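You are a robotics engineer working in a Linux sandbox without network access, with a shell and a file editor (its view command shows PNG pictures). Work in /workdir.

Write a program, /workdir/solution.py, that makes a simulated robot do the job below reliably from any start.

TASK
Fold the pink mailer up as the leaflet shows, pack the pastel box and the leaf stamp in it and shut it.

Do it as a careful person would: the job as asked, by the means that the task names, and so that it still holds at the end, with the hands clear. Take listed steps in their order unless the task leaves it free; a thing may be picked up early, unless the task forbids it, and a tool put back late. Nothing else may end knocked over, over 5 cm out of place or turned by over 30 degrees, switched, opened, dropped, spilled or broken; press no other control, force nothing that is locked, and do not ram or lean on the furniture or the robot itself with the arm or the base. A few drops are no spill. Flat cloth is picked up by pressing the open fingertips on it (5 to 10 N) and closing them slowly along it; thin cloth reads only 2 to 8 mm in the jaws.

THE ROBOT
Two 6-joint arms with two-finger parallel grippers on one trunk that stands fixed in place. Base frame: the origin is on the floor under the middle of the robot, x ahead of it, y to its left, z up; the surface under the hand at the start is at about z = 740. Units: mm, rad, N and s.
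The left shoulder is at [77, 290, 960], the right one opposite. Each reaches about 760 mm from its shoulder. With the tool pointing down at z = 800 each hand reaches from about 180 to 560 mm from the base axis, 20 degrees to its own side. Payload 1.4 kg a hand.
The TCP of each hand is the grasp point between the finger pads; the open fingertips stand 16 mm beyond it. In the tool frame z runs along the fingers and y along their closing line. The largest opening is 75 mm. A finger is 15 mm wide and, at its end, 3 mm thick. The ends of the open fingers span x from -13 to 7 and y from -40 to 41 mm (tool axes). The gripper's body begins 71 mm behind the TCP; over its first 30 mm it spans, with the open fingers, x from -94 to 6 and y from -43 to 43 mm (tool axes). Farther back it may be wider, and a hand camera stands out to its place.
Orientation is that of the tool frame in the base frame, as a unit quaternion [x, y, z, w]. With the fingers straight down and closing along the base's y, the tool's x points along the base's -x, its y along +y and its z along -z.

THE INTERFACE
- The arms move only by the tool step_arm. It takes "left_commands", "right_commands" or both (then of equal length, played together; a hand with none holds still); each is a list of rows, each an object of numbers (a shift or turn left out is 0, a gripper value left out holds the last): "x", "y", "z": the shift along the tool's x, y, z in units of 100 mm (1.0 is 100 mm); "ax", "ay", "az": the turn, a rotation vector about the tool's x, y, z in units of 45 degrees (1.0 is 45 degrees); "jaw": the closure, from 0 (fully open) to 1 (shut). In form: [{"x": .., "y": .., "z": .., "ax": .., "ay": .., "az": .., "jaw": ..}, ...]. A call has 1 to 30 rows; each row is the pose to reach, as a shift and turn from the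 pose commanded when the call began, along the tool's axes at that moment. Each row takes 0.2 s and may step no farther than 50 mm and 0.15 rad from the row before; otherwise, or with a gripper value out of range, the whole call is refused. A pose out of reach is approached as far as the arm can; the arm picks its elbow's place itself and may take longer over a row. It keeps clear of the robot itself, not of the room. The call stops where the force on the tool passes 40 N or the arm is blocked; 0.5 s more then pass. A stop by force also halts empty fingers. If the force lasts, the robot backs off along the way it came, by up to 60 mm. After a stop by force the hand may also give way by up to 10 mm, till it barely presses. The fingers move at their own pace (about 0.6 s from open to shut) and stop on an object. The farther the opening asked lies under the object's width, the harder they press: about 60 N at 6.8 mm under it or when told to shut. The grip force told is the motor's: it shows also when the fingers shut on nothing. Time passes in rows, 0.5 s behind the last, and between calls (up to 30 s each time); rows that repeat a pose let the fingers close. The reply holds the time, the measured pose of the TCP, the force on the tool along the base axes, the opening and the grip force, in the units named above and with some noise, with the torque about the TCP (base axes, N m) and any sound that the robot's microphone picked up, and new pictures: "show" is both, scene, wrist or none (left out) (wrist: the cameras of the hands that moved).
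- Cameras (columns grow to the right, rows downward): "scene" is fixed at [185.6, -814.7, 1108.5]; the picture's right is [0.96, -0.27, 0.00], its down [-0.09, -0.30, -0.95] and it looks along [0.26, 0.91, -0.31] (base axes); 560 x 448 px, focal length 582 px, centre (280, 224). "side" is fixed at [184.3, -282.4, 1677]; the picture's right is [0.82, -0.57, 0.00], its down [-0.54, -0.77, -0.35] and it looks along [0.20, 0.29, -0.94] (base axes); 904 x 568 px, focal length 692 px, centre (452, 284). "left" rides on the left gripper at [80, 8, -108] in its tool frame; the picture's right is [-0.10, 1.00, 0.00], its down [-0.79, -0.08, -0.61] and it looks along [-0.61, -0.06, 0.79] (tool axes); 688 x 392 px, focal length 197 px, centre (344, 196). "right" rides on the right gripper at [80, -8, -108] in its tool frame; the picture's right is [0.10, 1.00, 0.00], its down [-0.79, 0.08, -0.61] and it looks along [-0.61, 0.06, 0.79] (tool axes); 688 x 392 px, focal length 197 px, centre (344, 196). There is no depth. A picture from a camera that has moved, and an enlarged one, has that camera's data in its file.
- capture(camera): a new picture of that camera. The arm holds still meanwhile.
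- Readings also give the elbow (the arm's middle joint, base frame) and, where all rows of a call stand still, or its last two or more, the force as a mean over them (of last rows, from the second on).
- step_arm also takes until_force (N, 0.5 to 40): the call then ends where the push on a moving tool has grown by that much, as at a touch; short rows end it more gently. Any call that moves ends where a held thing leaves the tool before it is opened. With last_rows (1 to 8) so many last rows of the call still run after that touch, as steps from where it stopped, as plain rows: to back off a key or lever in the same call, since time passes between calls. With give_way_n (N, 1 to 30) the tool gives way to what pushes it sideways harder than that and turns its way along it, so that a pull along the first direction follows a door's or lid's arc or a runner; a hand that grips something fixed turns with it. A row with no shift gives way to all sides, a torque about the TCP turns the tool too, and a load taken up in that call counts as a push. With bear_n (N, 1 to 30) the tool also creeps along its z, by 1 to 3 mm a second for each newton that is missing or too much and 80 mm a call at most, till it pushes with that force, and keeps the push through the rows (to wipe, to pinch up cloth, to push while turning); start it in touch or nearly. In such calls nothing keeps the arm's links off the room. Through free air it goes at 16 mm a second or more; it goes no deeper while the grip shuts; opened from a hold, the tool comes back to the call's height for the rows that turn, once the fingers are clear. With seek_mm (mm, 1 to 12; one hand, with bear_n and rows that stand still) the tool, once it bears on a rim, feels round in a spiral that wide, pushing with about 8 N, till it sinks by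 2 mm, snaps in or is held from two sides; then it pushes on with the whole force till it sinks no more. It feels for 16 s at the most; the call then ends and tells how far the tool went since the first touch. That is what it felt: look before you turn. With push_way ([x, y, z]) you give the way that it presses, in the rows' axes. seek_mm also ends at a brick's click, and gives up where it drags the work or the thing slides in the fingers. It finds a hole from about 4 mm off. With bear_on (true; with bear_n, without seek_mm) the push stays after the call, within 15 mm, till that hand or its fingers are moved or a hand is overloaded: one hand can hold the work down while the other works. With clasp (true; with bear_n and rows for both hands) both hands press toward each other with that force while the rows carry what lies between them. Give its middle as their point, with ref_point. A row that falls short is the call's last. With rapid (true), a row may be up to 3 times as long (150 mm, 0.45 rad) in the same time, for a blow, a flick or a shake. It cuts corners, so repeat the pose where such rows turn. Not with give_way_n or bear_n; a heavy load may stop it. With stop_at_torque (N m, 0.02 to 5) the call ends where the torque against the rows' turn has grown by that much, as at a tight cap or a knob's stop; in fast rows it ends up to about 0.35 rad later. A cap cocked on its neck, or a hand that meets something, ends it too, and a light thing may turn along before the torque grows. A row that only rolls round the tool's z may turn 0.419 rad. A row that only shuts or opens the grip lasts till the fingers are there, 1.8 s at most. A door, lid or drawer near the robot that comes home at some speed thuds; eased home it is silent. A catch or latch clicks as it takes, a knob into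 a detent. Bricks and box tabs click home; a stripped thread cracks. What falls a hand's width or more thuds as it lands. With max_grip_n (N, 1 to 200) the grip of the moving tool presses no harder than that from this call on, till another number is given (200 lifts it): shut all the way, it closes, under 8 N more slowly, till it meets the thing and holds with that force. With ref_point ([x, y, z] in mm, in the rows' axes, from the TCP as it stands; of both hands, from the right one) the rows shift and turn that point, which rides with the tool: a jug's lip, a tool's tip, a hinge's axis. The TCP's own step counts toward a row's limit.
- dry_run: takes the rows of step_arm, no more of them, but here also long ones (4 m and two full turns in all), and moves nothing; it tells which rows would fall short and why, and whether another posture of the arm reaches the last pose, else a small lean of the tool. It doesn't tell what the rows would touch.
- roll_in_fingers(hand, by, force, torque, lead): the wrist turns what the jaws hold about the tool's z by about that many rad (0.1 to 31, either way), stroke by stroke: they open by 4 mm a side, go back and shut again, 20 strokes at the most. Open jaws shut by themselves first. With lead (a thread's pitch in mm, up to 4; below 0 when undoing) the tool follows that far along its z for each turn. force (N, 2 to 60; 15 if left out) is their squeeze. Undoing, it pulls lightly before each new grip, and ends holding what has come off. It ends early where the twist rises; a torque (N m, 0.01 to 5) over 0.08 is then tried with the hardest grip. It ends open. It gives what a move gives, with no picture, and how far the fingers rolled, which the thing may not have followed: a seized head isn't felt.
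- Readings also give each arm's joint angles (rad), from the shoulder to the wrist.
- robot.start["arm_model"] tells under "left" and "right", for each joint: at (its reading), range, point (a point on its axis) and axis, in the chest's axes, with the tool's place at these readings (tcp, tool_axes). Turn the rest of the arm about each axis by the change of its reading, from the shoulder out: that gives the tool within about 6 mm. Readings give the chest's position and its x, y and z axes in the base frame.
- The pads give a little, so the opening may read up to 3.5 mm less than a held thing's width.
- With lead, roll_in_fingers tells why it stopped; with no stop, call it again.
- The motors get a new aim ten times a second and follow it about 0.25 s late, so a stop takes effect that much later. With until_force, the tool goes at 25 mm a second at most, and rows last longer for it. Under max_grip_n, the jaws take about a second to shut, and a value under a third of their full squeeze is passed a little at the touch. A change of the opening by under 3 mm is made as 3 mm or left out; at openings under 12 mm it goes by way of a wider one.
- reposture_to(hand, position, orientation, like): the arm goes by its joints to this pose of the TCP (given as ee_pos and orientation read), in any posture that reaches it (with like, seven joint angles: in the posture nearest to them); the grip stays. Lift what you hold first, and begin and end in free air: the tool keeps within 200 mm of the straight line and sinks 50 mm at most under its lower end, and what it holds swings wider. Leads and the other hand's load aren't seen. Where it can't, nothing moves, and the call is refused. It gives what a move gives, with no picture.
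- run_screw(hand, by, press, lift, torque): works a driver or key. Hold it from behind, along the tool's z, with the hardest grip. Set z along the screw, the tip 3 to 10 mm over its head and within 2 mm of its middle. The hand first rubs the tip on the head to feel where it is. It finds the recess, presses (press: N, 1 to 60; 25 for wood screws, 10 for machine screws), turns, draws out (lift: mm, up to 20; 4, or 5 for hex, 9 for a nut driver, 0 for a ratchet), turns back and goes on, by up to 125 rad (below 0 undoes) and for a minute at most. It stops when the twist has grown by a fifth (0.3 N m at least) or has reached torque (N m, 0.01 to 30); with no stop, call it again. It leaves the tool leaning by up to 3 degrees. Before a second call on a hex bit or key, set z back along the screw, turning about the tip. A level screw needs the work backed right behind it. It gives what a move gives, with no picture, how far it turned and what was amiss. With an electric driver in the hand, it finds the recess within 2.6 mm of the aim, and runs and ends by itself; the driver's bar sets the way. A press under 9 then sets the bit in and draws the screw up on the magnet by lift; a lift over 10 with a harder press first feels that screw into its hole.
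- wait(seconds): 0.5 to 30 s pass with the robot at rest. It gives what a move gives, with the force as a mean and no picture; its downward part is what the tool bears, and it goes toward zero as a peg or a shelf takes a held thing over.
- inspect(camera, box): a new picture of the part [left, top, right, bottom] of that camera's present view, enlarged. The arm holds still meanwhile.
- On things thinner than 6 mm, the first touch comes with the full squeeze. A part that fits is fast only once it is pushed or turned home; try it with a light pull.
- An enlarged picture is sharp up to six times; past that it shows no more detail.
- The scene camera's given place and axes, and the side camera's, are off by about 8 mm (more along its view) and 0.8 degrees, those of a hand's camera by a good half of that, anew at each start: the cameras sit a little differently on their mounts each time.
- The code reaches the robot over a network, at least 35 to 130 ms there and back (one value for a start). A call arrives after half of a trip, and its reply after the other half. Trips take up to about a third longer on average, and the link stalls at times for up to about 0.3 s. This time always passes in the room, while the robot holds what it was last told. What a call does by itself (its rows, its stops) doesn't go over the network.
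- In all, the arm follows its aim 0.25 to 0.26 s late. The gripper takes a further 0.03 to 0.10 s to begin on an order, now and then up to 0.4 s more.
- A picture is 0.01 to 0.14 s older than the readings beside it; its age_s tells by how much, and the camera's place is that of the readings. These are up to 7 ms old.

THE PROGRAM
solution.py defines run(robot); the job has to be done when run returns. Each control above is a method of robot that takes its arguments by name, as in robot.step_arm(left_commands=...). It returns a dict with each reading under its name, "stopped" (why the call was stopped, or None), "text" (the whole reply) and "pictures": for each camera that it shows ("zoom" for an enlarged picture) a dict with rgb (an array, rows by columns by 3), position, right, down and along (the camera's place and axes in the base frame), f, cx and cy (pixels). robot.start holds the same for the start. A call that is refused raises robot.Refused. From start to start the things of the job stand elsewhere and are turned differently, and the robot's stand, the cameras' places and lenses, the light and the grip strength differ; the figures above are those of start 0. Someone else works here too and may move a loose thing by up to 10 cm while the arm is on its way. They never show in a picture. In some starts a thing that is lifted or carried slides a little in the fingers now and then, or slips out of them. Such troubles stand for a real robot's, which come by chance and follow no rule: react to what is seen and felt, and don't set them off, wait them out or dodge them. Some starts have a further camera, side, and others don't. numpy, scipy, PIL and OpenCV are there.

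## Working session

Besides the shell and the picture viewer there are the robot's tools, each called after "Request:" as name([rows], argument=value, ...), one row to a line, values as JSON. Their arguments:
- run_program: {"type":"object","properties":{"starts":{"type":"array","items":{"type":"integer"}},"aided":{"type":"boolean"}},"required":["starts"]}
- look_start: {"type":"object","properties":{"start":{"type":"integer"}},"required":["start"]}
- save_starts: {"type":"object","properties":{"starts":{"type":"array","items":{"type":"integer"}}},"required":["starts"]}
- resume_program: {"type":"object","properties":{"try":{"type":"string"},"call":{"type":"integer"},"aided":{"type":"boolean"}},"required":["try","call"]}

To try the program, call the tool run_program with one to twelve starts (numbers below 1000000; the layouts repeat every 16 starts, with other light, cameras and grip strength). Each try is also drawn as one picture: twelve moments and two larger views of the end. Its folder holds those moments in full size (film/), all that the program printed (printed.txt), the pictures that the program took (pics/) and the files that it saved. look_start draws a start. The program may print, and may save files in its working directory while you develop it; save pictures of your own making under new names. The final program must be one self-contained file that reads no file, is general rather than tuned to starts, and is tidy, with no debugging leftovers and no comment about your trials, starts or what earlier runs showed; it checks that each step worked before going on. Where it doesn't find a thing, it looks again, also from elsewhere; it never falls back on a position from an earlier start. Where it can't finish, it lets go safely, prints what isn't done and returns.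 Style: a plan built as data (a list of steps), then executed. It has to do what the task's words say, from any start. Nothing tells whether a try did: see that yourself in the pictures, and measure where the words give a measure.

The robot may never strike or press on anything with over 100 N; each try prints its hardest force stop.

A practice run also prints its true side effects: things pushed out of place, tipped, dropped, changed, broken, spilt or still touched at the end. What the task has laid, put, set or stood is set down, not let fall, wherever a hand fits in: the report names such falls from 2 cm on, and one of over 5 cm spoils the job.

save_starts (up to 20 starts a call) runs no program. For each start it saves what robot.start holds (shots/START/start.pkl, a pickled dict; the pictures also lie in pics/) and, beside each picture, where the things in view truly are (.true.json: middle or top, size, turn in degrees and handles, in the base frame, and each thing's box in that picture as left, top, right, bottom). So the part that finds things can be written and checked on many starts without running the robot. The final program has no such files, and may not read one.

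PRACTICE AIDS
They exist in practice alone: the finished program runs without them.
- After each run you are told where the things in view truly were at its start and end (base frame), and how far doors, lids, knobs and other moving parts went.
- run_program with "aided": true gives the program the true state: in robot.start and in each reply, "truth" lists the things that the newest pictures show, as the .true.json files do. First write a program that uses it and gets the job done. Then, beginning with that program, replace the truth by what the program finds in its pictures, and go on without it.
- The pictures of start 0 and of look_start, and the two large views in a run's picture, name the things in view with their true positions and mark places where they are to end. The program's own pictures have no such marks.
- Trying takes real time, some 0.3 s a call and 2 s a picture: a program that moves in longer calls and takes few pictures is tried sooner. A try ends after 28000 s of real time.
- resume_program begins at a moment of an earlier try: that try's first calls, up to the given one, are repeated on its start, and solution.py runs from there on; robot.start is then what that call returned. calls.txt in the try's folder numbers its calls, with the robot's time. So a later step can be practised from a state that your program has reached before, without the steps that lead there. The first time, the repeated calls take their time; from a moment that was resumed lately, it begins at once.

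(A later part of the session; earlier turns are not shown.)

Request:
run_program(starts=[17,20,30,18,22,27,29,16,21,24,28,26], aided=true)

```text
start 17: the program ran to its end; ended at 1291 s after 538 calls; force stops 0; side effects: none; picture: runs/078_start17/film.png
truly, at the start (base frame, mm): pink mailer middle [324.0, -104.0, 741.0], turned -112.0 degrees; pastel box middle [292.0, 233.0, 749.0], turned -56.0 degrees; pink mailer inside top [327.0, -105.0, 743.0], turned -112.0 degrees; leaf stamp middle [366.0, -348.0, 749.0], turned -19.0 degrees; pink mailer left front ear middle [290.0, 27.0, 741.0], turned to -0.0 degrees (shut 90.0, open 0.0); pink mailer left wall top middle [382.0, 38.0, 741.0], turned to -0.0 degrees (shut 90.0, open 0.0); pink mailer left inner wall middle [395.0, 68.0, 741.0], turned to -0.0 degrees (shut 90.0, open 0.0); pink mailer right inner wall middle [253.0, -275.0, 741.0], turned to -0.0 degrees (shut 90.0, open 0.0); pink mailer right back ear middle [357.0, -234.0, 741.0], turned to 0.0 degrees (shut 90.0, open 0.0); pink mailer left outer wall middle [369.0, 6.0, 741.0], turned to -0.0 degrees (shut 90.0, open 0.0); pink mailer right wall top middle [265.0, -245.0, 741.0], turned to -0.0 degrees (shut 90.0, open 0.0); pink mailer right outer wall middle [278.0, -214.0, 741.0], turned to -0.0 degrees (shut 90.0, open 0.0); pink mailer right lid wing middle [436.0, -257.0, 741.0], turned to 0.0 degrees (shut 90.0, open 0.0); pink mailer left back ear middle [439.0, -35.0, 741.0], turned to 0.0 degrees (shut 90.0, open 0.0); pink mailer front wall middle [248.0, -72.0, 741.0], turned to 0.0 degrees (shut 90.0, open 0.0); pink mailer right front ear middle [208.0, -172.0, 741.0], turned to -0.0 degrees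 (shut 90.0, open 0.0)
truly, at the end (base frame, mm): pink mailer middle [369.0, 0.0, 741.0], turned -88.0 degrees; pastel box middle [366.0, 7.0, 752.0], turned -89.0 degrees; pink mailer inside top [373.0, 0.0, 743.0], turned -88.0 degrees; leaf stamp middle [366.0, -10.0, 770.0], turned 92.0 degrees; pink mailer right wall top middle [371.0, -85.0, 802.0], turned to 93.9 degrees (shut 90.0, open 0.0); pink mailer left wall top middle [366.0, 85.0, 802.0], turned to 93.4 degrees (shut 90.0, open 0.0); pink mailer right front ear middle [342.0, -86.0, 771.0], turned to 89.4 degrees (shut 90.0, open 0.0); pink mailer right outer wall middle [371.0, -89.0, 772.0], turned to 89.6 degrees (shut 90.0, open 0.0); pink mailer left outer wall middle [366.0, 88.0, 772.0], turned to 89.6 degrees (shut 90.0, open 0.0); pink mailer left front ear middle [337.0, 84.0, 771.0], turned to 89.4 degrees (shut 90.0, open 0.0); pink mailer right inner wall middle [371.0, -82.0, 772.0], turned to 85.4 degrees (shut 90.0, open 0.0); pink mailer right lid wing middle [372.0, -76.0, 778.0], turned to 92.7 degrees (shut 90.0, open 0.0); pink mailer left inner wall middle [367.0, 81.0, 772.0], turned to 85.9 degrees (shut 90.0, open 0.0); pink mailer left lid wing middle [368.0, 75.0, 778.0], turned to 94.3 degrees (shut 90.0, open 0.0); pink mailer left back ear middle [395.0, 86.0, 770.0], turned to 89.5 degrees (shut 90.0, open 0.0); pink mailer right back ear middle [399.0, -85.0, 770.0], turned to 89.5 degrees (shut 90.0, open 0.0)
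truly, parts that move: pink mailer left front ear turns from 90 (shut) to 0 (open) degrees: -0 at the start, -27.8 to 158.5 on the way, 89.4 at the end; pink mailer left wall top turns from 90 (shut) to 0 (open) degrees: -0 at the start, -0 to 99.1 on the way, 93.4 at the end; pink mailer left inner wall turns from 90 (shut) to 0 (open) degrees: -0 at the start, -0 to 104.5 on the way, 85.9 at the end; pink mailer right inner wall turns from 90 (shut) to 0 (open) degrees: -0 at the start, -0.1 to 109.9 on the way, 85.4 at the end; pink mailer right back ear turns from 90 (shut) to 0 (open) degrees: 0 at the start, -28.9 to 153.7 on the way, 89.5 at the end; pink mailer left outer wall turns from 90 (shut) to 0 (open) degrees: -0 at the start, -0.2 to 90.4 on the way, 89.6 at the end; pink mailer right wall top turns from 90 (shut) to 0 (open) degrees: -0 at the start, -0 to 99.3 on the way, 93.9 at the end; pink mailer right outer wall turns from 90 (shut) to 0 (open) degrees: -0 at the start, -0.2 to 90.4 on the way, 89.6 at the end

start 20: the program ran to its end; ended at 1313 s after 533 calls; force stops 0; side effects: none; picture: runs/078_start20/film.png
truly, at the start (base frame, mm): pink mailer middle [253.0, -47.0, 741.0], turned -113.0 degrees; pastel box middle [300.0, 261.0, 749.0], turned -157.0 degrees; pink mailer inside top [257.0, -49.0, 743.0], turned -113.0 degrees; leaf stamp middle [315.0, -364.0, 749.0], turned 52.0 degrees; pink mailer left outer wall middle [300.0, 62.0, 741.0], turned to -0.0 degrees (shut 90.0, open 0.0); pink mailer left wall top middle [313.0, 93.0, 741.0], turned to -0.0 degrees (shut 90.0, open 0.0); pink mailer left front ear middle [221.0, 83.0, 741.0], turned to -0.0 degrees (shut 90.0, open 0.0); pink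 mailer left inner wall middle [326.0, 124.0, 741.0], turned to -0.0 degrees (shut 90.0, open 0.0); pink mailer left back ear middle [369.0, 20.0, 741.0], turned to 0.0 degrees (shut 90.0, open 0.0); pink mailer front wall middle [178.0, -15.0, 741.0], turned to 0.0 degrees (shut 90.0, open 0.0); pink mailer back wall middle [329.0, -79.0, 741.0], turned to -0.0 degrees (shut 90.0, open 0.0); pink mailer right back ear middle [285.0, -178.0, 741.0], turned to 0.0 degrees (shut 90.0, open 0.0); pink mailer right lid wing middle [363.0, -202.0, 741.0], turned to 0.0 degrees (shut 90.0, open 0.0); pink mailer right outer wall middle [206.0, -157.0, 741.0], turned to -0.0 degrees (shut 90.0, open 0.0); pink mailer left lid wing middle [441.0, -20.0, 741.0], turned to 0.0 degrees (shut 90.0, open 0.0); pink mailer right wall top middle [193.0, -188.0, 741.0], turned to -0.0 degrees (shut 90.0, open 0.0)
truly, at the end (base frame, mm): pink mailer middle [362.0, -7.0, 741.0], turned -91.0 degrees; pastel box middle [360.0, 2.0, 752.0], turned 88.0 degrees; pink mailer inside top [366.0, -7.0, 743.0], turned -91.0 degrees; leaf stamp middle [361.0, -17.0, 770.0], turned 89.0 degrees; pink mailer right wall top middle [360.0, -92.0, 802.0], turned to 93.0 degrees (shut 90.0, open 0.0); pink mailer left wall top middle [364.0, 78.0, 802.0], turned to 94.6 degrees (shut 90.0, open 0.0); pink mailer right outer wall middle [360.0, -96.0, 772.0], turned to 89.6 degrees (shut 90.0, open 0.0); pink mailer left outer wall middle [364.0, 82.0, 772.0], turned to 89.6 degrees (shut 90.0, open 0.0); pink mailer left front ear middle [335.0, 79.0, 771.0], turned to 89.4 degrees (shut 90.0, open 0.0); pink mailer right inner wall middle [361.0, -88.0, 772.0], turned to 86.3 degrees (shut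 90.0, open 0.0); pink mailer left inner wall middle [364.0, 74.0, 772.0], turned to 84.7 degrees (shut 90.0, open 0.0); pink mailer right lid wing middle [362.0, -82.0, 778.0], turned to 95.7 degrees (shut 90.0, open 0.0); pink mailer left back ear middle [392.0, 78.0, 770.0], turned to 89.5 degrees (shut 90.0, open 0.0); pink mailer lid middle [362.0, -7.0, 801.0], turned to 90.9 degrees (shut 90.0, open 0.0); pink mailer tuck flap middle [313.0, -6.0, 772.0], turned to 88.7 degrees (shut 90.0, open 0.0); pink mailer front wall middle [310.0, -6.0, 772.0], turned to 89.2 degrees (shut 90.0, open 0.0)
truly, parts that move: pink mailer left outer wall turns from 90 (shut) to 0 (open) degrees: -0 at the start, -0.2 to 90.4 on the way, 89.6 at the end; pink mailer left wall top turns from 90 (shut) to 0 (open) degrees: -0 at the start, -0 to 99.2 on the way, 94.6 at the end; pink mailer left front ear turns from 90 (shut) to 0 (open) degrees: -0 at the start, -28.3 to 157.4 on the way, 89.4 at the end; pink mailer left inner wall turns from 90 (shut) to 0 (open) degrees: -0 at the start, -0 to 110.5 on the way, 84.7 at the end; pink mailer left back ear turns from 90 (shut) to 0 (open) degrees: 0 at the start, -27.8 to 153 on the way, 89.5 at the end; pink mailer front wall turns from 90 (shut) to 0 (open) degrees: 0 at the start, 0 to 148.8 on the way, 89.2 at the end; pink mailer back wall turns from 90 (shut) to 0 (open) degrees: -0 at the start, -0 to 148.3 on the way, 91.2 at the end; pink mailer right back ear turns from 90 (shut) to 0 (open) degrees: 0 at the start, -27.8 to 154.6 on the way, 89.5 at the end
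pack the pastel box: the pastel box is not in the fingers

start 30: the program ran to its end; ended at 574 s after 291 calls; force stops 1, the hardest at 40 N; side effects: none; picture: runs/078_start30/film.png
truly, at the start (base frame, mm): pink mailer middle [316.0, 75.0, 741.0], turned -101.0 degrees; pastel box middle [353.0, 379.0, 749.0], turned 86.0 degrees; pink mailer inside top [320.0, 74.0, 743.0], turned -101.0 degrees; leaf stamp middle [362.0, -282.0, 749.0], turned -84.0 degrees; pink mailer left wall top middle [346.0, 225.0, 741.0], turned to -0.0 degrees (shut 90.0, open 0.0); pink mailer left outer wall middle [340.0, 192.0, 741.0], turned to -0.0 degrees (shut 90.0, open 0.0); pink mailer left inner wall middle [353.0, 257.0, 741.0], turned to -0.0 degrees (shut 90.0, open 0.0); pink mailer left front ear middle [258.0, 196.0, 741.0], turned to -0.0 degrees (shut 90.0, open 0.0); pink mailer left back ear middle [416.0, 164.0, 741.0], turned to 0.0 degrees (shut 90.0, open 0.0); pink mailer right wall top middle [286.0, -75.0, 741.0], turned to -0.0 degrees (shut 90.0, open 0.0); pink mailer right inner wall middle [279.0, -107.0, 741.0], turned to -0.0 degrees (shut 90.0, open 0.0); pink mailer right outer wall middle [293.0, -42.0, 741.0], turned to -0.0 degrees (shut 90.0, open 0.0); pink mailer front wall middle [236.0, 91.0, 741.0], turned to 0.0 degrees (shut 90.0, open 0.0); pink mailer right front ear middle [216.0, -14.0, 741.0], turned to -0.0 degrees (shut 90.0, open 0.0); pink mailer back wall middle [397.0, 59.0, 741.0], turned to -0.0 degrees (shut 90.0, open 0.0); pink mailer left lid wing middle [495.0, 140.0, 741.0], turned to 0.0 degrees (shut 90.0, open 0.0)
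truly, at the end (base frame, mm): pink mailer middle [310.0, 5.0, 741.0], turned -93.0 degrees; pastel box middle [353.0, 379.0, 749.0], turned 86.0 degrees; pink mailer inside top [314.0, 5.0, 743.0], turned -93.0 degrees; leaf stamp middle [359.0, -368.0, 749.0], turned -90.0 degrees; pink mailer left inner wall middle [318.0, 191.0, 743.0], turned to -0.0 degrees (shut 90.0, open 0.0); pink mailer right inner wall middle [301.0, -181.0, 742.0], turned to -0.0 degrees (shut 90.0, open 0.0); pink mailer left wall top middle [317.0, 158.0, 742.0], turned to 0.2 degrees (shut 90.0, open 0.0); pink mailer right wall top middle [303.0, -148.0, 742.0], turned to 0.2 degrees (shut 90.0, open 0.0); pink mailer left front ear middle [253.0, 115.0, 769.0], turned to 0.0 degrees (shut 90.0, open 0.0); pink mailer right back ear middle [377.0, -106.0, 762.0], turned to 0.4 degrees (shut 90.0, open 0.0); pink mailer left outer wall middle [315.0, 124.0, 742.0], turned to 0.5 degrees (shut 90.0, open 0.0); pink mailer right lid wing middle [437.0, -100.0, 818.0], turned to 0.5 degrees (shut 90.0, open 0.0); pink mailer right outer wall middle [304.0, -114.0, 742.0], turned to 0.4 degrees (shut 90.0, open 0.0); pink mailer right front ear middle [244.0, -100.0, 769.0], turned to 0.3 degrees (shut 90.0, open 0.0); pink mailer left back ear middle [387.0, 109.0, 762.0], turned to 0.4 degrees (shut 90.0, open 0.0); pink mailer left lid wing middle [446.0, 98.0, 818.0], turned to 0.4 degrees (shut 90.0, open 0.0)
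truly, parts that move: pink mailer left wall top turns from 90 (shut) to 0 (open) degrees: -0 at the start, -0 to 0.3 on the way, 0.2 at the end; pink mailer left outer wall turns from 90 (shut) to 0 (open) degrees: -0 at the start, -0 to 0.7 on the way, 0.5 at the end; pink mailer left inner wall turns from 90 (shut) to 0 (open) degrees: -0 at the start, -0 to -0 on the way, -0 at the end; pink mailer left front ear turns from 90 (shut) to 0 (open) degrees: -0 at the start, -0 to 0.1 on the way, 0 at the end; pink mailer left back ear turns from 90 (shut) to 0 (open) degrees: 0 at the start, 0 to 0.5 on the way, 0.4 at the end; pink mailer right wall top turns from 90 (shut) to 0 (open) degrees: -0 at the start, -0 to 0.3 on the way, 0.2 at the end; pink mailer right inner wall turns from 90 (shut) to 0 (open) degrees: -0 at the start, -0 to -0 on the way, -0 at the end; pink mailer right outer wall turns from 90 (shut) to 0 (open) degrees: -0 at the start, -0 to 1.4 on the way, 0.4 at the end
calibrate on the flat mailer: the views of the flat mailer disagree

start 18: the program ran to its end; ended at 1244 s after 500 calls; force stops 0; side effects: none; picture: runs/078_start18/film.png
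truly, at the start (base frame, mm): pink mailer middle [435.0, -46.0, 741.0], turned -65.0 degrees; pastel box middle [500.0, 301.0, 749.0], turned -116.0 degrees; pink mailer inside top [439.0, -45.0, 743.0], turned -65.0 degrees; leaf stamp middle [542.0, -297.0, 749.0], turned -4.0 degrees; yellow t-shirt middle [522.0, -573.0, 762.0], its own corners (two of the hem, then the upper outer ends) [[471.0, -580.0, 745.0], [490.0, -571.0, 742.0], [560.0, -630.0, 741.0], [438.0, -495.0, 741.0]], the middle of its top edge [570.0, -529.0, 742.0], 22% lying open; pink mailer left inner wall middle [358.0, 123.0, 741.0], turned to -0.0 degrees (shut 90.0, open 0.0); pink mailer right front ear middle [406.0, -178.0, 741.0], turned to -0.0 degrees (shut 90.0, open 0.0); pink mailer right inner wall middle [512.0, -215.0, 741.0], turned to -0.0 degrees (shut 90.0, open 0.0)
truly, at the end (base frame, mm): pink mailer middle [366.0, -6.0, 741.0], turned -91.0 degrees; pastel box middle [364.0, 4.0, 752.0], turned 89.0 degrees; pink mailer inside top [370.0, -6.0, 743.0], turned -91.0 degrees; leaf stamp middle [360.0, -16.0, 770.0], turned 88.0 degrees; pink mailer right wall top middle [364.0, -91.0, 802.0], turned to 93.8 degrees (shut 90.0, open 0.0); pink mailer left wall top middle [368.0, 79.0, 802.0], turned to 93.9 degrees (shut 90.0, open 0.0); pink mailer right outer wall middle [364.0, -95.0, 772.0], turned to 89.6 degrees (shut 90.0, open 0.0); pink mailer left outer wall middle [368.0, 82.0, 772.0], turned to 89.6 degrees (shut 90.0, open 0.0); pink mailer right front ear middle [334.0, -90.0, 771.0], turned to 89.4 degrees (shut 90.0, open 0.0); pink mailer left front ear middle [339.0, 80.0, 771.0], turned to 89.4 degrees (shut 90.0, open 0.0); pink mailer right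 inner wall middle [364.0, -87.0, 772.0], turned to 85.5 degrees (shut 90.0, open 0.0); pink mailer right lid wing middle [365.0, -81.0, 778.0], turned to 94.4 degrees (shut 90.0, open 0.0); pink mailer left inner wall middle [368.0, 75.0, 772.0], turned to 85.4 degrees (shut 90.0, open 0.0); pink mailer left lid wing middle [369.0, 69.0, 778.0], turned to 95.7 degrees (shut 90.0, open 0.0); pink mailer right back ear middle [392.0, -92.0, 770.0], turned to 89.5 degrees (shut 90.0, open 0.0); pink mailer left back ear middle [396.0, 78.0, 770.0], turned to 89.5 degrees (shut 90.0, open 0.0)
truly, parts that move: pink mailer left inner wall turns from 90 (shut) to 0 (open) degrees: -0 at the start, -0.1 to 110.8 on the way, 85.4 at the end; pink mailer right front ear turns from 90 (shut) to 0 (open) degrees: -0 at the start, -28.2 to 157.9 on the way, 89.4 at the end; pink mailer right inner wall turns from 90 (shut) to 0 (open) degrees: -0 at the start, -0 to 106.3 on the way, 85.5 at the end; pink mailer left wall top turns from 90 (shut) to 0 (open) degrees: -0 at the start, -0 to 98.9 on the way, 93.9 at the end; pink mailer right wall top turns from 90 (shut) to 0 (open) degrees: -0 at the start, -0 to 99.4 on the way, 93.8 at the end; pink mailer right outer wall turns from 90 (shut) to 0 (open) degrees: -0 at the start, -0.2 to 90.4 on the way, 89.6 at the end; pink mailer front wall turns from 90 (shut) to 0 (open) degrees: 0 at the start, 0 to 148.7 on the way, 89.2 at the end; pink mailer left outer wall turns from 90 (shut) to 0 (open) degrees: -0 at the start, -0.2 to 90.4 on the way, 89.6 at the end

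start 22: the program ran to its end; ended at 1279 s after 516 calls; force stops 0; side effects: none; picture: runs/078_start22/film.png
truly, at the start (base frame, mm): pink mailer middle [271.0, -161.0, 741.0], turned -129.0 degrees; pastel box middle [322.0, 187.0, 749.0], turned -80.0 degrees; pink mailer inside top [274.0, -164.0, 743.0], turned -129.0 degrees; leaf stamp middle [374.0, -430.0, 749.0], turned -163.0 degrees; pink mailer left front ear middle [274.0, -27.0, 741.0], turned to -0.0 degrees (shut 90.0, open 0.0); pink mailer left outer wall middle [345.0, -68.0, 741.0], turned to -0.0 degrees (shut 90.0, open 0.0); pink mailer front wall middle [207.0, -110.0, 741.0], turned to 0.0 degrees (shut 90.0, open 0.0); pink mailer left wall top middle [366.0, -42.0, 741.0], turned to -0.0 degrees (shut 90.0, open 0.0); pink mailer left inner wall middle [386.0, -16.0, 741.0], turned to -0.0 degrees (shut 90.0, open 0.0); pink mailer left back ear middle [401.0, -127.0, 741.0], turned to 0.0 degrees (shut 90.0, open 0.0); pink mailer right back ear middle [267.0, -296.0, 741.0], turned to 0.0 degrees (shut 90.0, open 0.0); pink mailer back wall middle [335.0, -212.0, 741.0], turned to -0.0 degrees (shut 90.0, open 0.0); pink mailer right front ear middle [141.0, -195.0, 741.0], turned to -0.0 degrees (shut 90.0, open 0.0); pink mailer right lid wing middle [336.0, -340.0, 741.0], turned to 0.0 degrees (shut 90.0, open 0.0); pink mailer right outer wall middle [196.0, -254.0, 741.0], turned to -0.0 degrees (shut 90.0, open 0.0); pink mailer lid middle [398.0, -262.0, 741.0], turned to -0.0 degrees (shut 90.0, open 0.0)
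truly, at the end (base frame, mm): pink mailer middle [356.0, 8.0, 741.0], turned -87.0 degrees; pastel box middle [353.0, 21.0, 752.0], turned -86.0 degrees; pink mailer inside top [360.0, 8.0, 743.0], turned -87.0 degrees; leaf stamp middle [354.0, -4.0, 770.0], turned -88.0 degrees; pink mailer left wall top middle [352.0, 93.0, 802.0], turned to 94.0 degrees (shut 90.0, open 0.0); pink mailer right wall top middle [360.0, -77.0, 802.0], turned to 93.4 degrees (shut 90.0, open 0.0); pink mailer left outer wall middle [352.0, 96.0, 772.0], turned to 89.6 degrees (shut 90.0, open 0.0); pink mailer right outer wall middle [360.0, -80.0, 772.0], turned to 89.6 degrees (shut 90.0, open 0.0); pink mailer right front ear middle [331.0, -78.0, 771.0], turned to 89.4 degrees (shut 90.0, open 0.0); pink mailer left front ear middle [322.0, 92.0, 771.0], turned to 89.4 degrees (shut 90.0, open 0.0); pink mailer left inner wall middle [352.0, 89.0, 772.0], turned to 85.3 degrees (shut 90.0, open 0.0); pink mailer left lid wing middle [353.0, 83.0, 779.0], turned to 94.4 degrees (shut 90.0, open 0.0); pink mailer right inner wall middle [360.0, -73.0, 772.0], turned to 85.9 degrees (shut 90.0, open 0.0); pink mailer right lid wing middle [361.0, -67.0, 779.0], turned to 94.3 degrees (shut 90.0, open 0.0); pink mailer left back ear middle [380.0, 94.0, 770.0], turned to 89.5 degrees (shut 90.0, open 0.0); pink mailer right back ear middle [388.0, -76.0, 770.0], turned to 89.5 degrees (shut 90.0, open 0.0)
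truly, parts that move: pink mailer left front ear turns from 90 (shut) to 0 (open) degrees: -0 at the start, -27.8 to 157.9 on the way, 89.4 at the end; pink mailer left outer wall turns from 90 (shut) to 0 (open) degrees: -0 at the start, -0.2 to 90.4 on the way, 89.6 at the end; pink mailer front wall turns from 90 (shut) to 0 (open) degrees: 0 at the start, 0 to 148.5 on the way, 89.2 at the end; pink mailer left wall top turns from 90 (shut) to 0 (open) degrees: -0 at the start, -0 to 98.2 on the way, 94 at the end; pink mailer left inner wall turns from 90 (shut) to 0 (open) degrees: -0 at the start, -0 to 111 on the way, 85.3 at the end; pink mailer left back ear turns from 90 (shut) to 0 (open) degrees: 0 at the start, -27.8 to 153.8 on the way, 89.5 at the end; pink mailer right back ear turns from 90 (shut) to 0 (open) degrees: 0 at the start, -27.8 to 154.6 on the way, 89.5 at the end; pink mailer back wall turns from 90 (shut) to 0 (open) degrees: -0 at the start, -0.1 to 148.3 on the way, 91.2 at the end

start 27: the program ran to its end; ended at 1227 s after 512 calls; force stops 0; side effects: none; picture: runs/078_start27/film.png
truly, at the start (base frame, mm): pink mailer middle [477.0, -16.0, 741.0], turned -58.0 degrees; pastel box middle [500.0, 221.0, 749.0], turned 154.0 degrees; pink mailer inside top [480.0, -14.0, 743.0], turned -58.0 degrees; leaf stamp middle [511.0, -395.0, 749.0], turned -20.0 degrees; pink mailer left front ear middle [351.0, 32.0, 741.0], turned to -0.0 degrees (shut 90.0, open 0.0); pink mailer left wall top middle [395.0, 113.0, 741.0], turned to -0.0 degrees (shut 90.0, open 0.0); pink mailer left inner wall middle [378.0, 141.0, 741.0], turned to -0.0 degrees (shut 90.0, open 0.0); pink mailer left outer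 wall middle [413.0, 85.0, 741.0], turned to -0.0 degrees (shut 90.0, open 0.0); pink mailer front wall middle [407.0, -60.0, 741.0], turned to 0.0 degrees (shut 90.0, open 0.0); pink mailer left back ear middle [488.0, 118.0, 741.0], turned to 0.0 degrees (shut 90.0, open 0.0); yellow t-shirt middle [522.0, -623.0, 762.0], its own corners (two of the hem, then the upper outer ends) [[471.0, -630.0, 745.0], [490.0, -621.0, 742.0], [560.0, -680.0, 741.0], [438.0, -545.0, 741.0]], the middle of its top edge [570.0, -579.0, 742.0], 22% lying open; pink mailer back wall middle [546.0, 27.0, 741.0], turned to -0.0 degrees (shut 90.0, open 0.0); pink mailer left lid wing middle [561.0, 154.0, 741.0], turned to 0.0 degrees (shut 90.0, open 0.0); pink mailer right front ear middle [465.0, -150.0, 741.0], turned to -0.0 degrees (shut 90.0, open 0.0); pink mailer lid middle [614.0, 70.0, 741.0], turned to -0.0 degrees (shut 90.0, open 0.0); pink mailer right outer wall middle [540.0, -117.0, 741.0], turned to -0.0 degrees (shut 90.0, open 0.0)
truly, at the end (base frame, mm): pink mailer middle [365.0, 4.0, 741.0], turned -89.0 degrees; pastel box middle [362.0, 12.0, 752.0], turned 93.0 degrees; pink mailer inside top [369.0, 4.0, 743.0], turned -89.0 degrees; leaf stamp middle [363.0, -8.0, 770.0], turned 91.0 degrees; pink mailer right wall top middle [367.0, -81.0, 802.0], turned to 93.3 degrees (shut 90.0, open 0.0); pink mailer left wall top middle [363.0, 89.0, 802.0], turned to 92.0 degrees (shut 90.0, open 0.0); pink mailer left outer wall middle [363.0, 93.0, 772.0], turned to 89.5 degrees (shut 90.0, open 0.0); pink mailer right outer wall middle [367.0, -85.0, 772.0], turned to 89.6 degrees (shut 90.0, open 0.0); pink mailer right front ear middle [338.0, -82.0, 771.0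], turned to 89.4 degrees (shut 90.0, open 0.0); pink mailer left front ear middle [334.0, 89.0, 771.0], turned to 89.4 degrees (shut 90.0, open 0.0); pink mailer left inner wall middle [364.0, 85.0, 773.0], turned to 87.3 degrees (shut 90.0, open 0.0); pink mailer right inner wall middle [367.0, -77.0, 772.0], turned to 86.0 degrees (shut 90.0, open 0.0); pink mailer left lid wing middle [365.0, 80.0, 778.0], turned to 92.4 degrees (shut 90.0, open 0.0); pink mailer right lid wing middle [368.0, -71.0, 778.0], turned to 94.4 degrees (shut 90.0, open 0.0); pink mailer left back ear middle [392.0, 90.0, 770.0], turned to 89.5 degrees (shut 90.0, open 0.0); pink mailer right back ear middle [395.0, -81.0, 770.0], turned to 89.5 degrees (shut 90.0, open 0.0)
truly, parts that move: pink mailer left front ear turns from 90 (shut) to 0 (open) degrees: -0 at the start, -21.9 to 158.1 on the way, 89.4 at the end; pink mailer left wall top turns from 90 (shut) to 0 (open) degrees: -0 at the start, -0 to 97.5 on the way, 92 at the end; pink mailer left inner wall turns from 90 (shut) to 0 (open) degrees: -0 at the start, -0 to 109 on the way, 87.3 at the end; pink mailer left outer wall turns from 90 (shut) to 0 (open) degrees: -0 at the start, -0.2 to 90.4 on the way, 89.5 at the end; pink mailer front wall turns from 90 (shut) to 0 (open) degrees: 0 at the start, 0 to 146.2 on the way, 89.2 at the end; pink mailer left back ear turns from 90 (shut) to 0 (open) degrees: 0 at the start, -27.4 to 153.5 on the way, 89.5 at the end; pink mailer back wall turns from 90 (shut) to 0 (open) degrees: -0 at the start, -0.1 to 147.8 on the way, 91.2 at the end; pink mailer left lid wing turns from 90 (shut) to 0 (open) degrees: 0 at the start, 0 to 164.3 on the way, 92.4 at the end

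start 29: the program ran to its end; ended at 1243 s after 522 calls; force stops 0; side effects: none; picture: runs/078_start29/film.png
truly, at the start (base frame, mm): pink mailer middle [480.0, 21.0, 741.0], turned -127.0 degrees; pastel box middle [537.0, 380.0, 749.0], turned -165.0 degrees; pink mailer inside top [483.0, 18.0, 743.0], turned -127.0 degrees; leaf stamp middle [479.0, -209.0, 749.0], turned -104.0 degrees; pink mailer right front ear middle [351.0, -16.0, 741.0], turned to -0.0 degrees (shut 90.0, open 0.0); pink mailer right wall top middle [387.0, -101.0, 741.0], turned to -0.0 degrees (shut 90.0, open 0.0); pink mailer right inner wall middle [367.0, -127.0, 741.0], turned to -0.0 degrees (shut 90.0, open 0.0); pink mailer right outer wall middle [408.0, -74.0, 741.0], turned to -0.0 degrees (shut 90.0, open 0.0); pink mailer right back ear middle [479.0, -113.0, 741.0], turned to 0.0 degrees (shut 90.0, open 0.0); pink mailer front wall middle [415.0, 70.0, 741.0], turned to 0.0 degrees (shut 90.0, open 0.0); pink mailer back wall middle [545.0, -29.0, 741.0], turned to -0.0 degrees (shut 90.0, open 0.0); pink mailer right lid wing middle [549.0, -157.0, 741.0], turned to 0.0 degrees (shut 90.0, open 0.0); pink mailer left front ear middle [481.0, 155.0, 741.0], turned to -0.0 degrees (shut 90.0, open 0.0); pink mailer lid middle [609.0, -78.0, 741.0], turned to -0.0 degrees (shut 90.0, open 0.0); pink mailer left outer wall middle [552.0, 115.0, 741.0], turned to -0.0 degrees (shut 90.0, open 0.0); pink mailer left back ear middle [609.0, 57.0, 741.0], turned to 0.0 degrees (shut 90.0, open 0.0)
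truly, at the end (base frame, mm): pink mailer middle [366.0, 2.0, 741.0], turned -89.0 degrees; pastel box middle [363.0, 8.0, 752.0], turned 91.0 degrees; pink mailer inside top [370.0, 2.0, 743.0], turned -89.0 degrees; leaf stamp middle [361.0, -10.0, 770.0], turned -89.0 degrees; pink mailer right wall top middle [367.0, -83.0, 802.0], turned to 93.4 degrees (shut 90.0, open 0.0); pink mailer left wall top middle [365.0, 87.0, 802.0], turned to 94.0 degrees (shut 90.0, open 0.0); pink mailer right outer wall middle [367.0, -86.0, 772.0], turned to 89.6 degrees (shut 90.0, open 0.0); pink mailer right front ear middle [337.0, -83.0, 771.0], turned to 89.4 degrees (shut 90.0, open 0.0); pink mailer left outer wall middle [365.0, 91.0, 772.0], turned to 89.6 degrees (shut 90.0, open 0.0); pink mailer left front ear middle [335.0, 87.0, 771.0], turned to 89.4 degrees (shut 90.0, open 0.0); pink mailer right inner wall middle [367.0, -79.0, 772.0], turned to 85.9 degrees (shut 90.0, open 0.0); pink mailer right lid wing middle [368.0, -73.0, 778.0], turned to 94.5 degrees (shut 90.0, open 0.0); pink mailer left inner wall middle [365.0, 84.0, 772.0], turned to 85.3 degrees (shut 90.0, open 0.0); pink mailer left lid wing middle [366.0, 77.0, 778.0], turned to 95.8 degrees (shut 90.0, open 0.0); pink mailer right back ear middle [395.0, -82.0, 770.0], turned to 89.5 degrees (shut 90.0, open 0.0); pink mailer left back ear middle [393.0, 88.0, 770.0], turned to 89.5 degrees (shut 90.0, open 0.0)
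truly, parts that move: pink mailer right front ear turns from 90 (shut) to 0 (open) degrees: -0 at the start, -28.6 to 156.1 on the way, 89.4 at the end; pink mailer right wall top turns from 90 (shut) to 0 (open) degrees: -0 at the start, -0 to 99.3 on the way, 93.4 at the end; pink mailer right inner wall turns from 90 (shut) to 0 (open) degrees: -0 at the start, -0.1 to 110.1 on the way, 85.9 at the end; pink mailer right outer wall turns from 90 (shut) to 0 (open) degrees: -0 at the start, -0.2 to 90.4 on the way, 89.6 at the end; pink mailer right back ear turns from 90 (shut) to 0 (open) degrees: 0 at the start, -29.2 to 157.6 on the way, 89.5 at the end; pink mailer front wall turns from 90 (shut) to 0 (open) degrees: 0 at the start, 0 to 148.8 on the way, 89.2 at the end; pink mailer back wall turns from 90 (shut) to 0 (open) degrees: -0 at the start, -0.1 to 148.7 on the way, 91.2 at the end; pink mailer right lid wing turns from 90 (shut) to 0 (open) degrees: 0 at the start, -0.8 to 168.1 on the way, 94.5 at the end

start 16: the program ran to its end; ended at 1370 s after 569 calls; force stops 1, the hardest at 40 N; side effects: none; picture: runs/078_start16/film.png
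truly, at the start (base frame, mm): pink mailer middle [389.0, -2.0, 741.0], turned -70.0 degrees; pastel box middle [403.0, 214.0, 749.0], turned 124.0 degrees; pink mailer inside top [392.0, 0.0, 743.0], turned -70.0 degrees; leaf stamp middle [378.0, -318.0, 749.0], turned -18.0 degrees; pink mailer right front ear middle [350.0, -130.0, 741.0], turned to -0.0 degrees (shut 90.0, open 0.0); pink mailer right wall top middle [441.0, -145.0, 741.0], turned to -0.0 degrees (shut 90.0, open 0.0); pink mailer right inner wall middle [453.0, -176.0, 741.0], turned to -0.0 degrees (shut 90.0, open 0.0); pink mailer right outer wall middle [430.0, -113.0, 741.0], turned to -0.0 degrees (shut 90.0, open 0.0); pink mailer left outer wall middle [348.0, 110.0, 741.0], turned to -0.0 degrees (shut 90.0, open 0.0); pink mailer left wall top middle [336.0, 142.0, 741.0], turned to 0.0 degrees (shut 90.0, open 0.0); pink mailer left front ear middle [276.0, 72.0, 741.0], turned to -0.0 degrees (shut 90.0, open 0.0); pink mailer left inner wall middle [325.0, 173.0, 741.0], turned to 0.0 degrees (shut 90.0, open 0.0); pink mailer left back ear middle [427.0, 127.0, 741.0], turned to 0.0 degrees (shut 90.0, open 0.0); pink mailer front wall middle [312.0, -30.0, 741.0], turned to 0.0 degrees (shut 90.0, open 0.0); pink mailer right back ear middle [501.0, -75.0, 741.0], turned to 0.0 degrees (shut 90.0, open 0.0); pink mailer back wall middle [466.0, 27.0, 741.0], turned to -0.0 degrees (shut 90.0, open 0.0)
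truly, at the end (base frame, mm): pink mailer middle [355.0, 6.0, 741.0], turned -89.0 degrees; pastel box middle [355.0, 17.0, 752.0], turned 92.0 degrees; pink mailer inside top [359.0, 7.0, 743.0], turned -89.0 degrees; leaf stamp middle [353.0, -4.0, 770.0], turned 90.0 degrees; pink mailer right wall top middle [356.0, -79.0, 802.0], turned to 93.8 degrees (shut 90.0, open 0.0); pink mailer left wall top middle [354.0, 92.0, 802.0], turned to 94.0 degrees (shut 90.0, open 0.0); pink mailer right outer wall middle [356.0, -82.0, 772.0], turned to 89.6 degrees (shut 90.0, open 0.0); pink mailer left outer wall middle [354.0, 95.0, 772.0], turned to 89.6 degrees (shut 90.0, open 0.0); pink mailer right front ear middle [327.0, -79.0, 771.0], turned to 89.4 degrees (shut 90.0, open 0.0); pink mailer left front ear middle [325.0, 91.0, 771.0], turned to 89.4 degrees (shut 90.0, open 0.0); pink mailer right inner wall middle [356.0, -75.0, 772.0], turned to 85.6 degrees (shut 90.0, open 0.0); pink mailer left inner wall middle [354.0, 88.0, 772.0], turned to 85.3 degrees (shut 90.0, open 0.0); pink mailer right lid wing middle [357.0, -69.0, 778.0], turned to 93.3 degrees (shut 90.0, open 0.0); pink mailer left lid wing middle [355.0, 82.0, 779.0], turned to 94.8 degrees (shut 90.0, open 0.0); pink mailer left back ear middle [382.0, 92.0, 770.0], turned to 89.5 degrees (shut 90.0, open 0.0); pink mailer right back ear middle [385.0, -78.0, 770.0], turned to 89.5 degrees (shut 90.0, open 0.0)
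truly, parts that move: pink mailer right front ear turns from 90 (shut) to 0 (open) degrees: -0 at the start, -27.8 to 157.8 on the way, 89.4 at the end; pink mailer right wall top turns from 90 (shut) to 0 (open) degrees: -0 at the start, -0 to 99.4 on the way, 93.8 at the end; pink mailer right inner wall turns from 90 (shut) to 0 (open) degrees: -0 at the start, -0.1 to 109.9 on the way, 85.6 at the end; pink mailer right outer wall turns from 90 (shut) to 0 (open) degrees: -0 at the start, -0.2 to 90.4 on the way, 89.6 at the end; pink mailer left outer wall turns from 90 (shut) to 0 (open) degrees: -0 at the start, -0.2 to 90.4 on the way, 89.6 at the end; pink mailer left wall top turns from 90 (shut) to 0 (open) degrees: 0 at the start, 0 to 99.3 on the way, 94 at the end; pink mailer left front ear turns from 90 (shut) to 0 (open) degrees: -0 at the start, -27.8 to 156.8 on the way, 89.4 at the end; pink mailer left inner wall turns from 90 (shut) to 0 (open) degrees: 0 at the start, -0.1 to 104.1 on the way, 85.3 at the end
raise the front wall: stopped in row 2 (left hand): the force on the tool passed its limit at 40 N (the readings are from after the stop); the commanded pose is now the measured one

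start 21: the program ran to its end; ended at 1239 s after 521 calls; force stops 0; side effects: none; picture: runs/078_start21/film.png
truly, at the start (base frame, mm): pink mailer middle [475.0, 0.0, 741.0], turned -54.0 degrees; pastel box middle [535.0, 397.0, 749.0], turned -69.0 degrees; pink mailer inside top [478.0, 2.0, 743.0], turned -54.0 degrees; leaf stamp middle [515.0, -195.0, 749.0], turned -39.0 degrees; pink mailer left inner wall middle [365.0, 150.0, 741.0], turned to -0.0 degrees (shut 90.0, open 0.0); pink mailer left wall top middle [384.0, 123.0, 741.0], turned to -0.0 degrees (shut 90.0, open 0.0); pink mailer left outer wall middle [404.0, 96.0, 741.0], turned to -0.0 degrees (shut 90.0, open 0.0); pink mailer left back ear middle [476.0, 134.0, 741.0], turned to 0.0 degrees (shut 90.0, open 0.0); pink mailer left front ear middle [346.0, 39.0, 741.0], turned to -0.0 degrees (shut 90.0, open 0.0); pink mailer left lid wing middle [547.0, 176.0, 741.0], turned to 0.0 degrees (shut 90.0, open 0.0); pink mailer back wall middle [541.0, 49.0, 741.0], turned to -0.0 degrees (shut 90.0, open 0.0); pink mailer front wall middle [409.0, -49.0, 741.0], turned to 0.0 degrees (shut 90.0, open 0.0); pink mailer lid middle [606.0, 96.0, 741.0], turned to -0.0 degrees (shut 90.0, open 0.0); yellow t-shirt middle [572.0, -473.0, 762.0], its own corners (two of the hem, then the upper outer ends) [[521.0, -480.0, 745.0], [540.0, -471.0, 742.0], [610.0, -530.0, 741.0], [488.0, -395.0, 741.0]], the middle of its top edge [620.0, -429.0, 742.0], 22% lying open; pink mailer tuck flap middle [667.0, 142.0, 741.0], turned to -0.0 degrees (shut 90.0, open 0.0); pink mailer right back ear middle [603.0, -39.0, 741.0], turned to 0.0 degrees (shut 90.0, open 0.0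)
truly, at the end (base frame, mm): pink mailer middle [406.0, -5.0, 741.0], turned -90.0 degrees; pastel box middle [403.0, 8.0, 752.0], turned -90.0 degrees; pink mailer inside top [410.0, -5.0, 743.0], turned -90.0 degrees; leaf stamp middle [405.0, -18.0, 770.0], turned 89.0 degrees; pink mailer right wall top middle [406.0, -90.0, 802.0], turned to 93.2 degrees (shut 90.0, open 0.0); pink mailer left wall top middle [406.0, 80.0, 802.0], turned to 94.0 degrees (shut 90.0, open 0.0); pink mailer right outer wall middle [406.0, -94.0, 772.0], turned to 89.6 degrees (shut 90.0, open 0.0); pink mailer right front ear middle [376.0, -90.0, 771.0], turned to 89.4 degrees (shut 90.0, open 0.0); pink mailer left outer wall middle [406.0, 84.0, 772.0], turned to 89.6 degrees (shut 90.0, open 0.0); pink mailer left front ear middle [377.0, 80.0, 771.0], turned to 89.4 degrees (shut 90.0, open 0.0); pink mailer right inner wall middle [406.0, -86.0, 772.0], turned to 86.2 degrees (shut 90.0, open 0.0); pink mailer right lid wing middle [407.0, -80.0, 779.0], turned to 93.9 degrees (shut 90.0, open 0.0); pink mailer left inner wall middle [406.0, 76.0, 772.0], turned to 85.3 degrees (shut 90.0, open 0.0); pink mailer left lid wing middle [407.0, 71.0, 779.0], turned to 93.6 degrees (shut 90.0, open 0.0); pink mailer right back ear middle [434.0, -90.0, 770.0], turned to 89.5 degrees (shut 90.0, open 0.0); pink mailer left back ear middle [435.0, 80.0, 770.0], turned to 89.5 degrees (shut 90.0, open 0.0)
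truly, parts that move: pink mailer left inner wall turns from 90 (shut) to 0 (open) degrees: -0 at the start, -0.1 to 109 on the way, 85.3 at the end; pink mailer left wall top turns from 90 (shut) to 0 (open) degrees: -0 at the start, -0 to 99.2 on the way, 94 at the end; pink mailer left outer wall turns from 90 (shut) to 0 (open) degrees: -0 at the start, -0.2 to 90.4 on the way, 89.6 at the end; pink mailer left back ear turns from 90 (shut) to 0 (open) degrees: 0 at the start, -28.4 to 154.4 on the way, 89.5 at the end; pink mailer left front ear turns from 90 (shut) to 0 (open) degrees: -0 at the start, -29.2 to 161.6 on the way, 89.4 at the end; pink mailer left lid wing turns from 90 (shut) to 0 (open) degrees: 0 at the start, 0 to 166.9 on the way, 93.6 at the end; pink mailer back wall turns from 90 (shut) to 0 (open) degrees: -0 at the start, -0.1 to 148.6 on the way, 91.2 at the end; pink mailer front wall turns from 90 (shut) to 0 (open) degrees: 0 at the start, 0 to 149 on the way, 89.2 at the end
pack the pastel box: the pastel box has slid in the fingers

start 24: the program ran to its end; ended at 1281 s after 541 calls; force stops 0; side effects: none; picture: runs/078_start24/film.png
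truly, at the start (base frame, mm): pink mailer middle [404.0, -44.0, 741.0], turned -95.0 degrees; pastel box middle [470.0, 231.0, 749.0], turned 173.0 degrees; pink mailer inside top [408.0, -45.0, 743.0], turned -95.0 degrees; leaf stamp middle [451.0, -342.0, 749.0], turned 173.0 degrees; yellow t-shirt middle [472.0, -623.0, 762.0], its own corners (two of the hem, then the upper outer ends) [[421.0, -630.0, 745.0], [440.0, -621.0, 742.0], [510.0, -680.0, 741.0], [388.0, -545.0, 741.0]], the middle of its top edge [520.0, -579.0, 742.0], 22% lying open; pink mailer right inner wall middle [389.0, -229.0, 741.0], turned to -0.0 degrees (shut 90.0, open 0.0); pink mailer right wall top middle [392.0, -197.0, 741.0], turned to -0.0 degrees (shut 90.0, open 0.0); pink mailer left inner wall middle [419.0, 141.0, 741.0], turned to -0.0 degrees (shut 90.0, open 0.0)
truly, at the end (base frame, mm): pink mailer middle [360.0, -1.0, 741.0], turned -89.0 degrees; pastel box middle [357.0, 6.0, 752.0], turned 90.0 degrees; pink mailer inside top [364.0, -1.0, 743.0], turned -89.0 degrees; leaf stamp middle [358.0, -12.0, 770.0], turned -90.0 degrees; pink mailer right wall top middle [361.0, -86.0, 802.0], turned to 93.0 degrees (shut 90.0, open 0.0); pink mailer left wall top middle [359.0, 84.0, 802.0], turned to 91.5 degrees (shut 90.0, open 0.0); pink mailer right outer wall middle [361.0, -90.0, 772.0], turned to 89.6 degrees (shut 90.0, open 0.0); pink mailer right front ear middle [332.0, -86.0, 771.0], turned to 89.4 degrees (shut 90.0, open 0.0); pink mailer left outer wall middle [359.0, 88.0, 772.0], turned to 89.5 degrees (shut 90.0, open 0.0); pink mailer left front ear middle [330.0, 84.0, 771.0], turned to 89.4 degrees (shut 90.0, open 0.0); pink mailer right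 inner wall middle [361.0, -82.0, 772.0], turned to 86.3 degrees (shut 90.0, open 0.0); pink mailer right lid wing middle [362.0, -76.0, 779.0], turned to 95.0 degrees (shut 90.0, open 0.0); pink mailer left inner wall middle [359.0, 80.0, 773.0], turned to 87.9 degrees (shut 90.0, open 0.0); pink mailer left lid wing middle [360.0, 75.0, 779.0], turned to 92.9 degrees (shut 90.0, open 0.0); pink mailer right back ear middle [390.0, -86.0, 770.0], turned to 89.5 degrees (shut 90.0, open 0.0); pink mailer left back ear middle [387.0, 84.0, 770.0], turned to 89.5 degrees (shut 90.0, open 0.0)
truly, parts that move: pink mailer right inner wall turns from 90 (shut) to 0 (open) degrees: -0 at the start, -0.1 to 110.3 on the way, 86.3 at the end; pink mailer right wall top turns from 90 (shut) to 0 (open) degrees: -0 at the start, -0 to 99.4 on the way, 93 at the end; pink mailer left inner wall turns from 90 (shut) to 0 (open) degrees: -0 at the start, -0.1 to 109.8 on the way, 87.9 at the end; pink mailer right front ear turns from 90 (shut) to 0 (open) degrees: -0 at the start, -27.8 to 155.8 on the way, 89.4 at the end; pink mailer right outer wall turns from 90 (shut) to 0 (open) degrees: -0 at the start, -0.2 to 90.4 on the way, 89.6 at the end; pink mailer right back ear turns from 90 (shut) to 0 (open) degrees: 0 at the start, -27.8 to 152.7 on the way, 89.5 at the end; pink mailer left wall top turns from 90 (shut) to 0 (open) degrees: -0 at the start, -0 to 99.2 on the way, 91.5 at the end; pink mailer left front ear turns from 90 (shut) to 0 (open) degrees: -0 at the start, -27.8 to 158 on the way, 89.4 at the end
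make room: the pastel box has slid in the fingers

start 28: the program ran to its end; ended at 1291 s after 520 calls; force stops 0; side effects: none; picture: runs/078_start28/film.png
truly, at the start (base frame, mm): pink mailer middle [442.0, 13.0, 741.0], turned -60.0 degrees; pastel box middle [514.0, 311.0, 749.0], turned -84.0 degrees; pink mailer inside top [445.0, 15.0, 743.0], turned -60.0 degrees; leaf stamp middle [540.0, -353.0, 749.0], turned 123.0 degrees; pink mailer right front ear middle [426.0, -121.0, 741.0], turned to -0.0 degrees (shut 90.0, open 0.0); pink mailer front wall middle [371.0, -28.0, 741.0], turned to 0.0 degrees (shut 90.0, open 0.0); pink mailer left front ear middle [318.0, 65.0, 741.0], turned to -0.0 degrees (shut 90.0, open 0.0); pink mailer left wall top middle [365.0, 145.0, 741.0], turned to -0.0 degrees (shut 90.0, open 0.0); pink mailer left inner wall middle [348.0, 173.0, 741.0], turned to -0.0 degrees (shut 90.0, open 0.0); pink mailer left outer wall middle [382.0, 116.0, 741.0], turned to -0.0 degrees (shut 90.0, open 0.0); pink mailer right outer wall middle [502.0, -90.0, 741.0], turned to -0.0 degrees (shut 90.0, open 0.0); pink mailer right wall top middle [519.0, -119.0, 741.0], turned to -0.0 degrees (shut 90.0, open 0.0); pink mailer right inner wall middle [535.0, -148.0, 741.0], turned to -0.0 degrees (shut 90.0, open 0.0); pink mailer left back ear middle [457.0, 146.0, 741.0], turned to 0.0 degrees (shut 90.0, open 0.0); pink mailer right back ear middle [566.0, -39.0, 741.0], turned to 0.0 degrees (shut 90.0, open 0.0); pink mailer back wall middle [513.0, 54.0, 741.0], turned to -0.0 degrees (shut 90.0, open 0.0)
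truly, at the end (base frame, mm): pink mailer middle [363.0, 0.0, 741.0], turned -89.0 degrees; pastel box middle [360.0, 12.0, 752.0], turned -89.0 degrees; pink mailer inside top [367.0, 0.0, 743.0], turned -89.0 degrees; leaf stamp middle [359.0, -10.0, 770.0], turned -89.0 degrees; pink mailer left wall top middle [361.0, 85.0, 802.0], turned to 93.9 degrees (shut 90.0, open 0.0); pink mailer right wall top middle [365.0, -85.0, 802.0], turned to 93.7 degrees (shut 90.0, open 0.0); pink mailer right outer wall middle [365.0, -89.0, 772.0], turned to 89.6 degrees (shut 90.0, open 0.0); pink mailer left outer wall middle [361.0, 88.0, 772.0], turned to 89.6 degrees (shut 90.0, open 0.0); pink mailer left front ear middle [332.0, 84.0, 771.0], turned to 89.4 degrees (shut 90.0, open 0.0); pink mailer right inner wall middle [365.0, -81.0, 772.0], turned to 85.7 degrees (shut 90.0, open 0.0); pink mailer left inner wall middle [361.0, 81.0, 772.0], turned to 85.4 degrees (shut 90.0, open 0.0); pink mailer right lid wing middle [366.0, -75.0, 779.0], turned to 94.9 degrees (shut 90.0, open 0.0); pink mailer left lid wing middle [362.0, 75.0, 779.0], turned to 95.3 degrees (shut 90.0, open 0.0); pink mailer left back ear middle [389.0, 86.0, 770.0], turned to 89.5 degrees (shut 90.0, open 0.0); pink mailer lid middle [363.0, 0.0, 801.0], turned to 90.9 degrees (shut 90.0, open 0.0); pink mailer tuck flap middle [314.0, -1.0, 772.0], turned to 88.7 degrees (shut 90.0, open 0.0)
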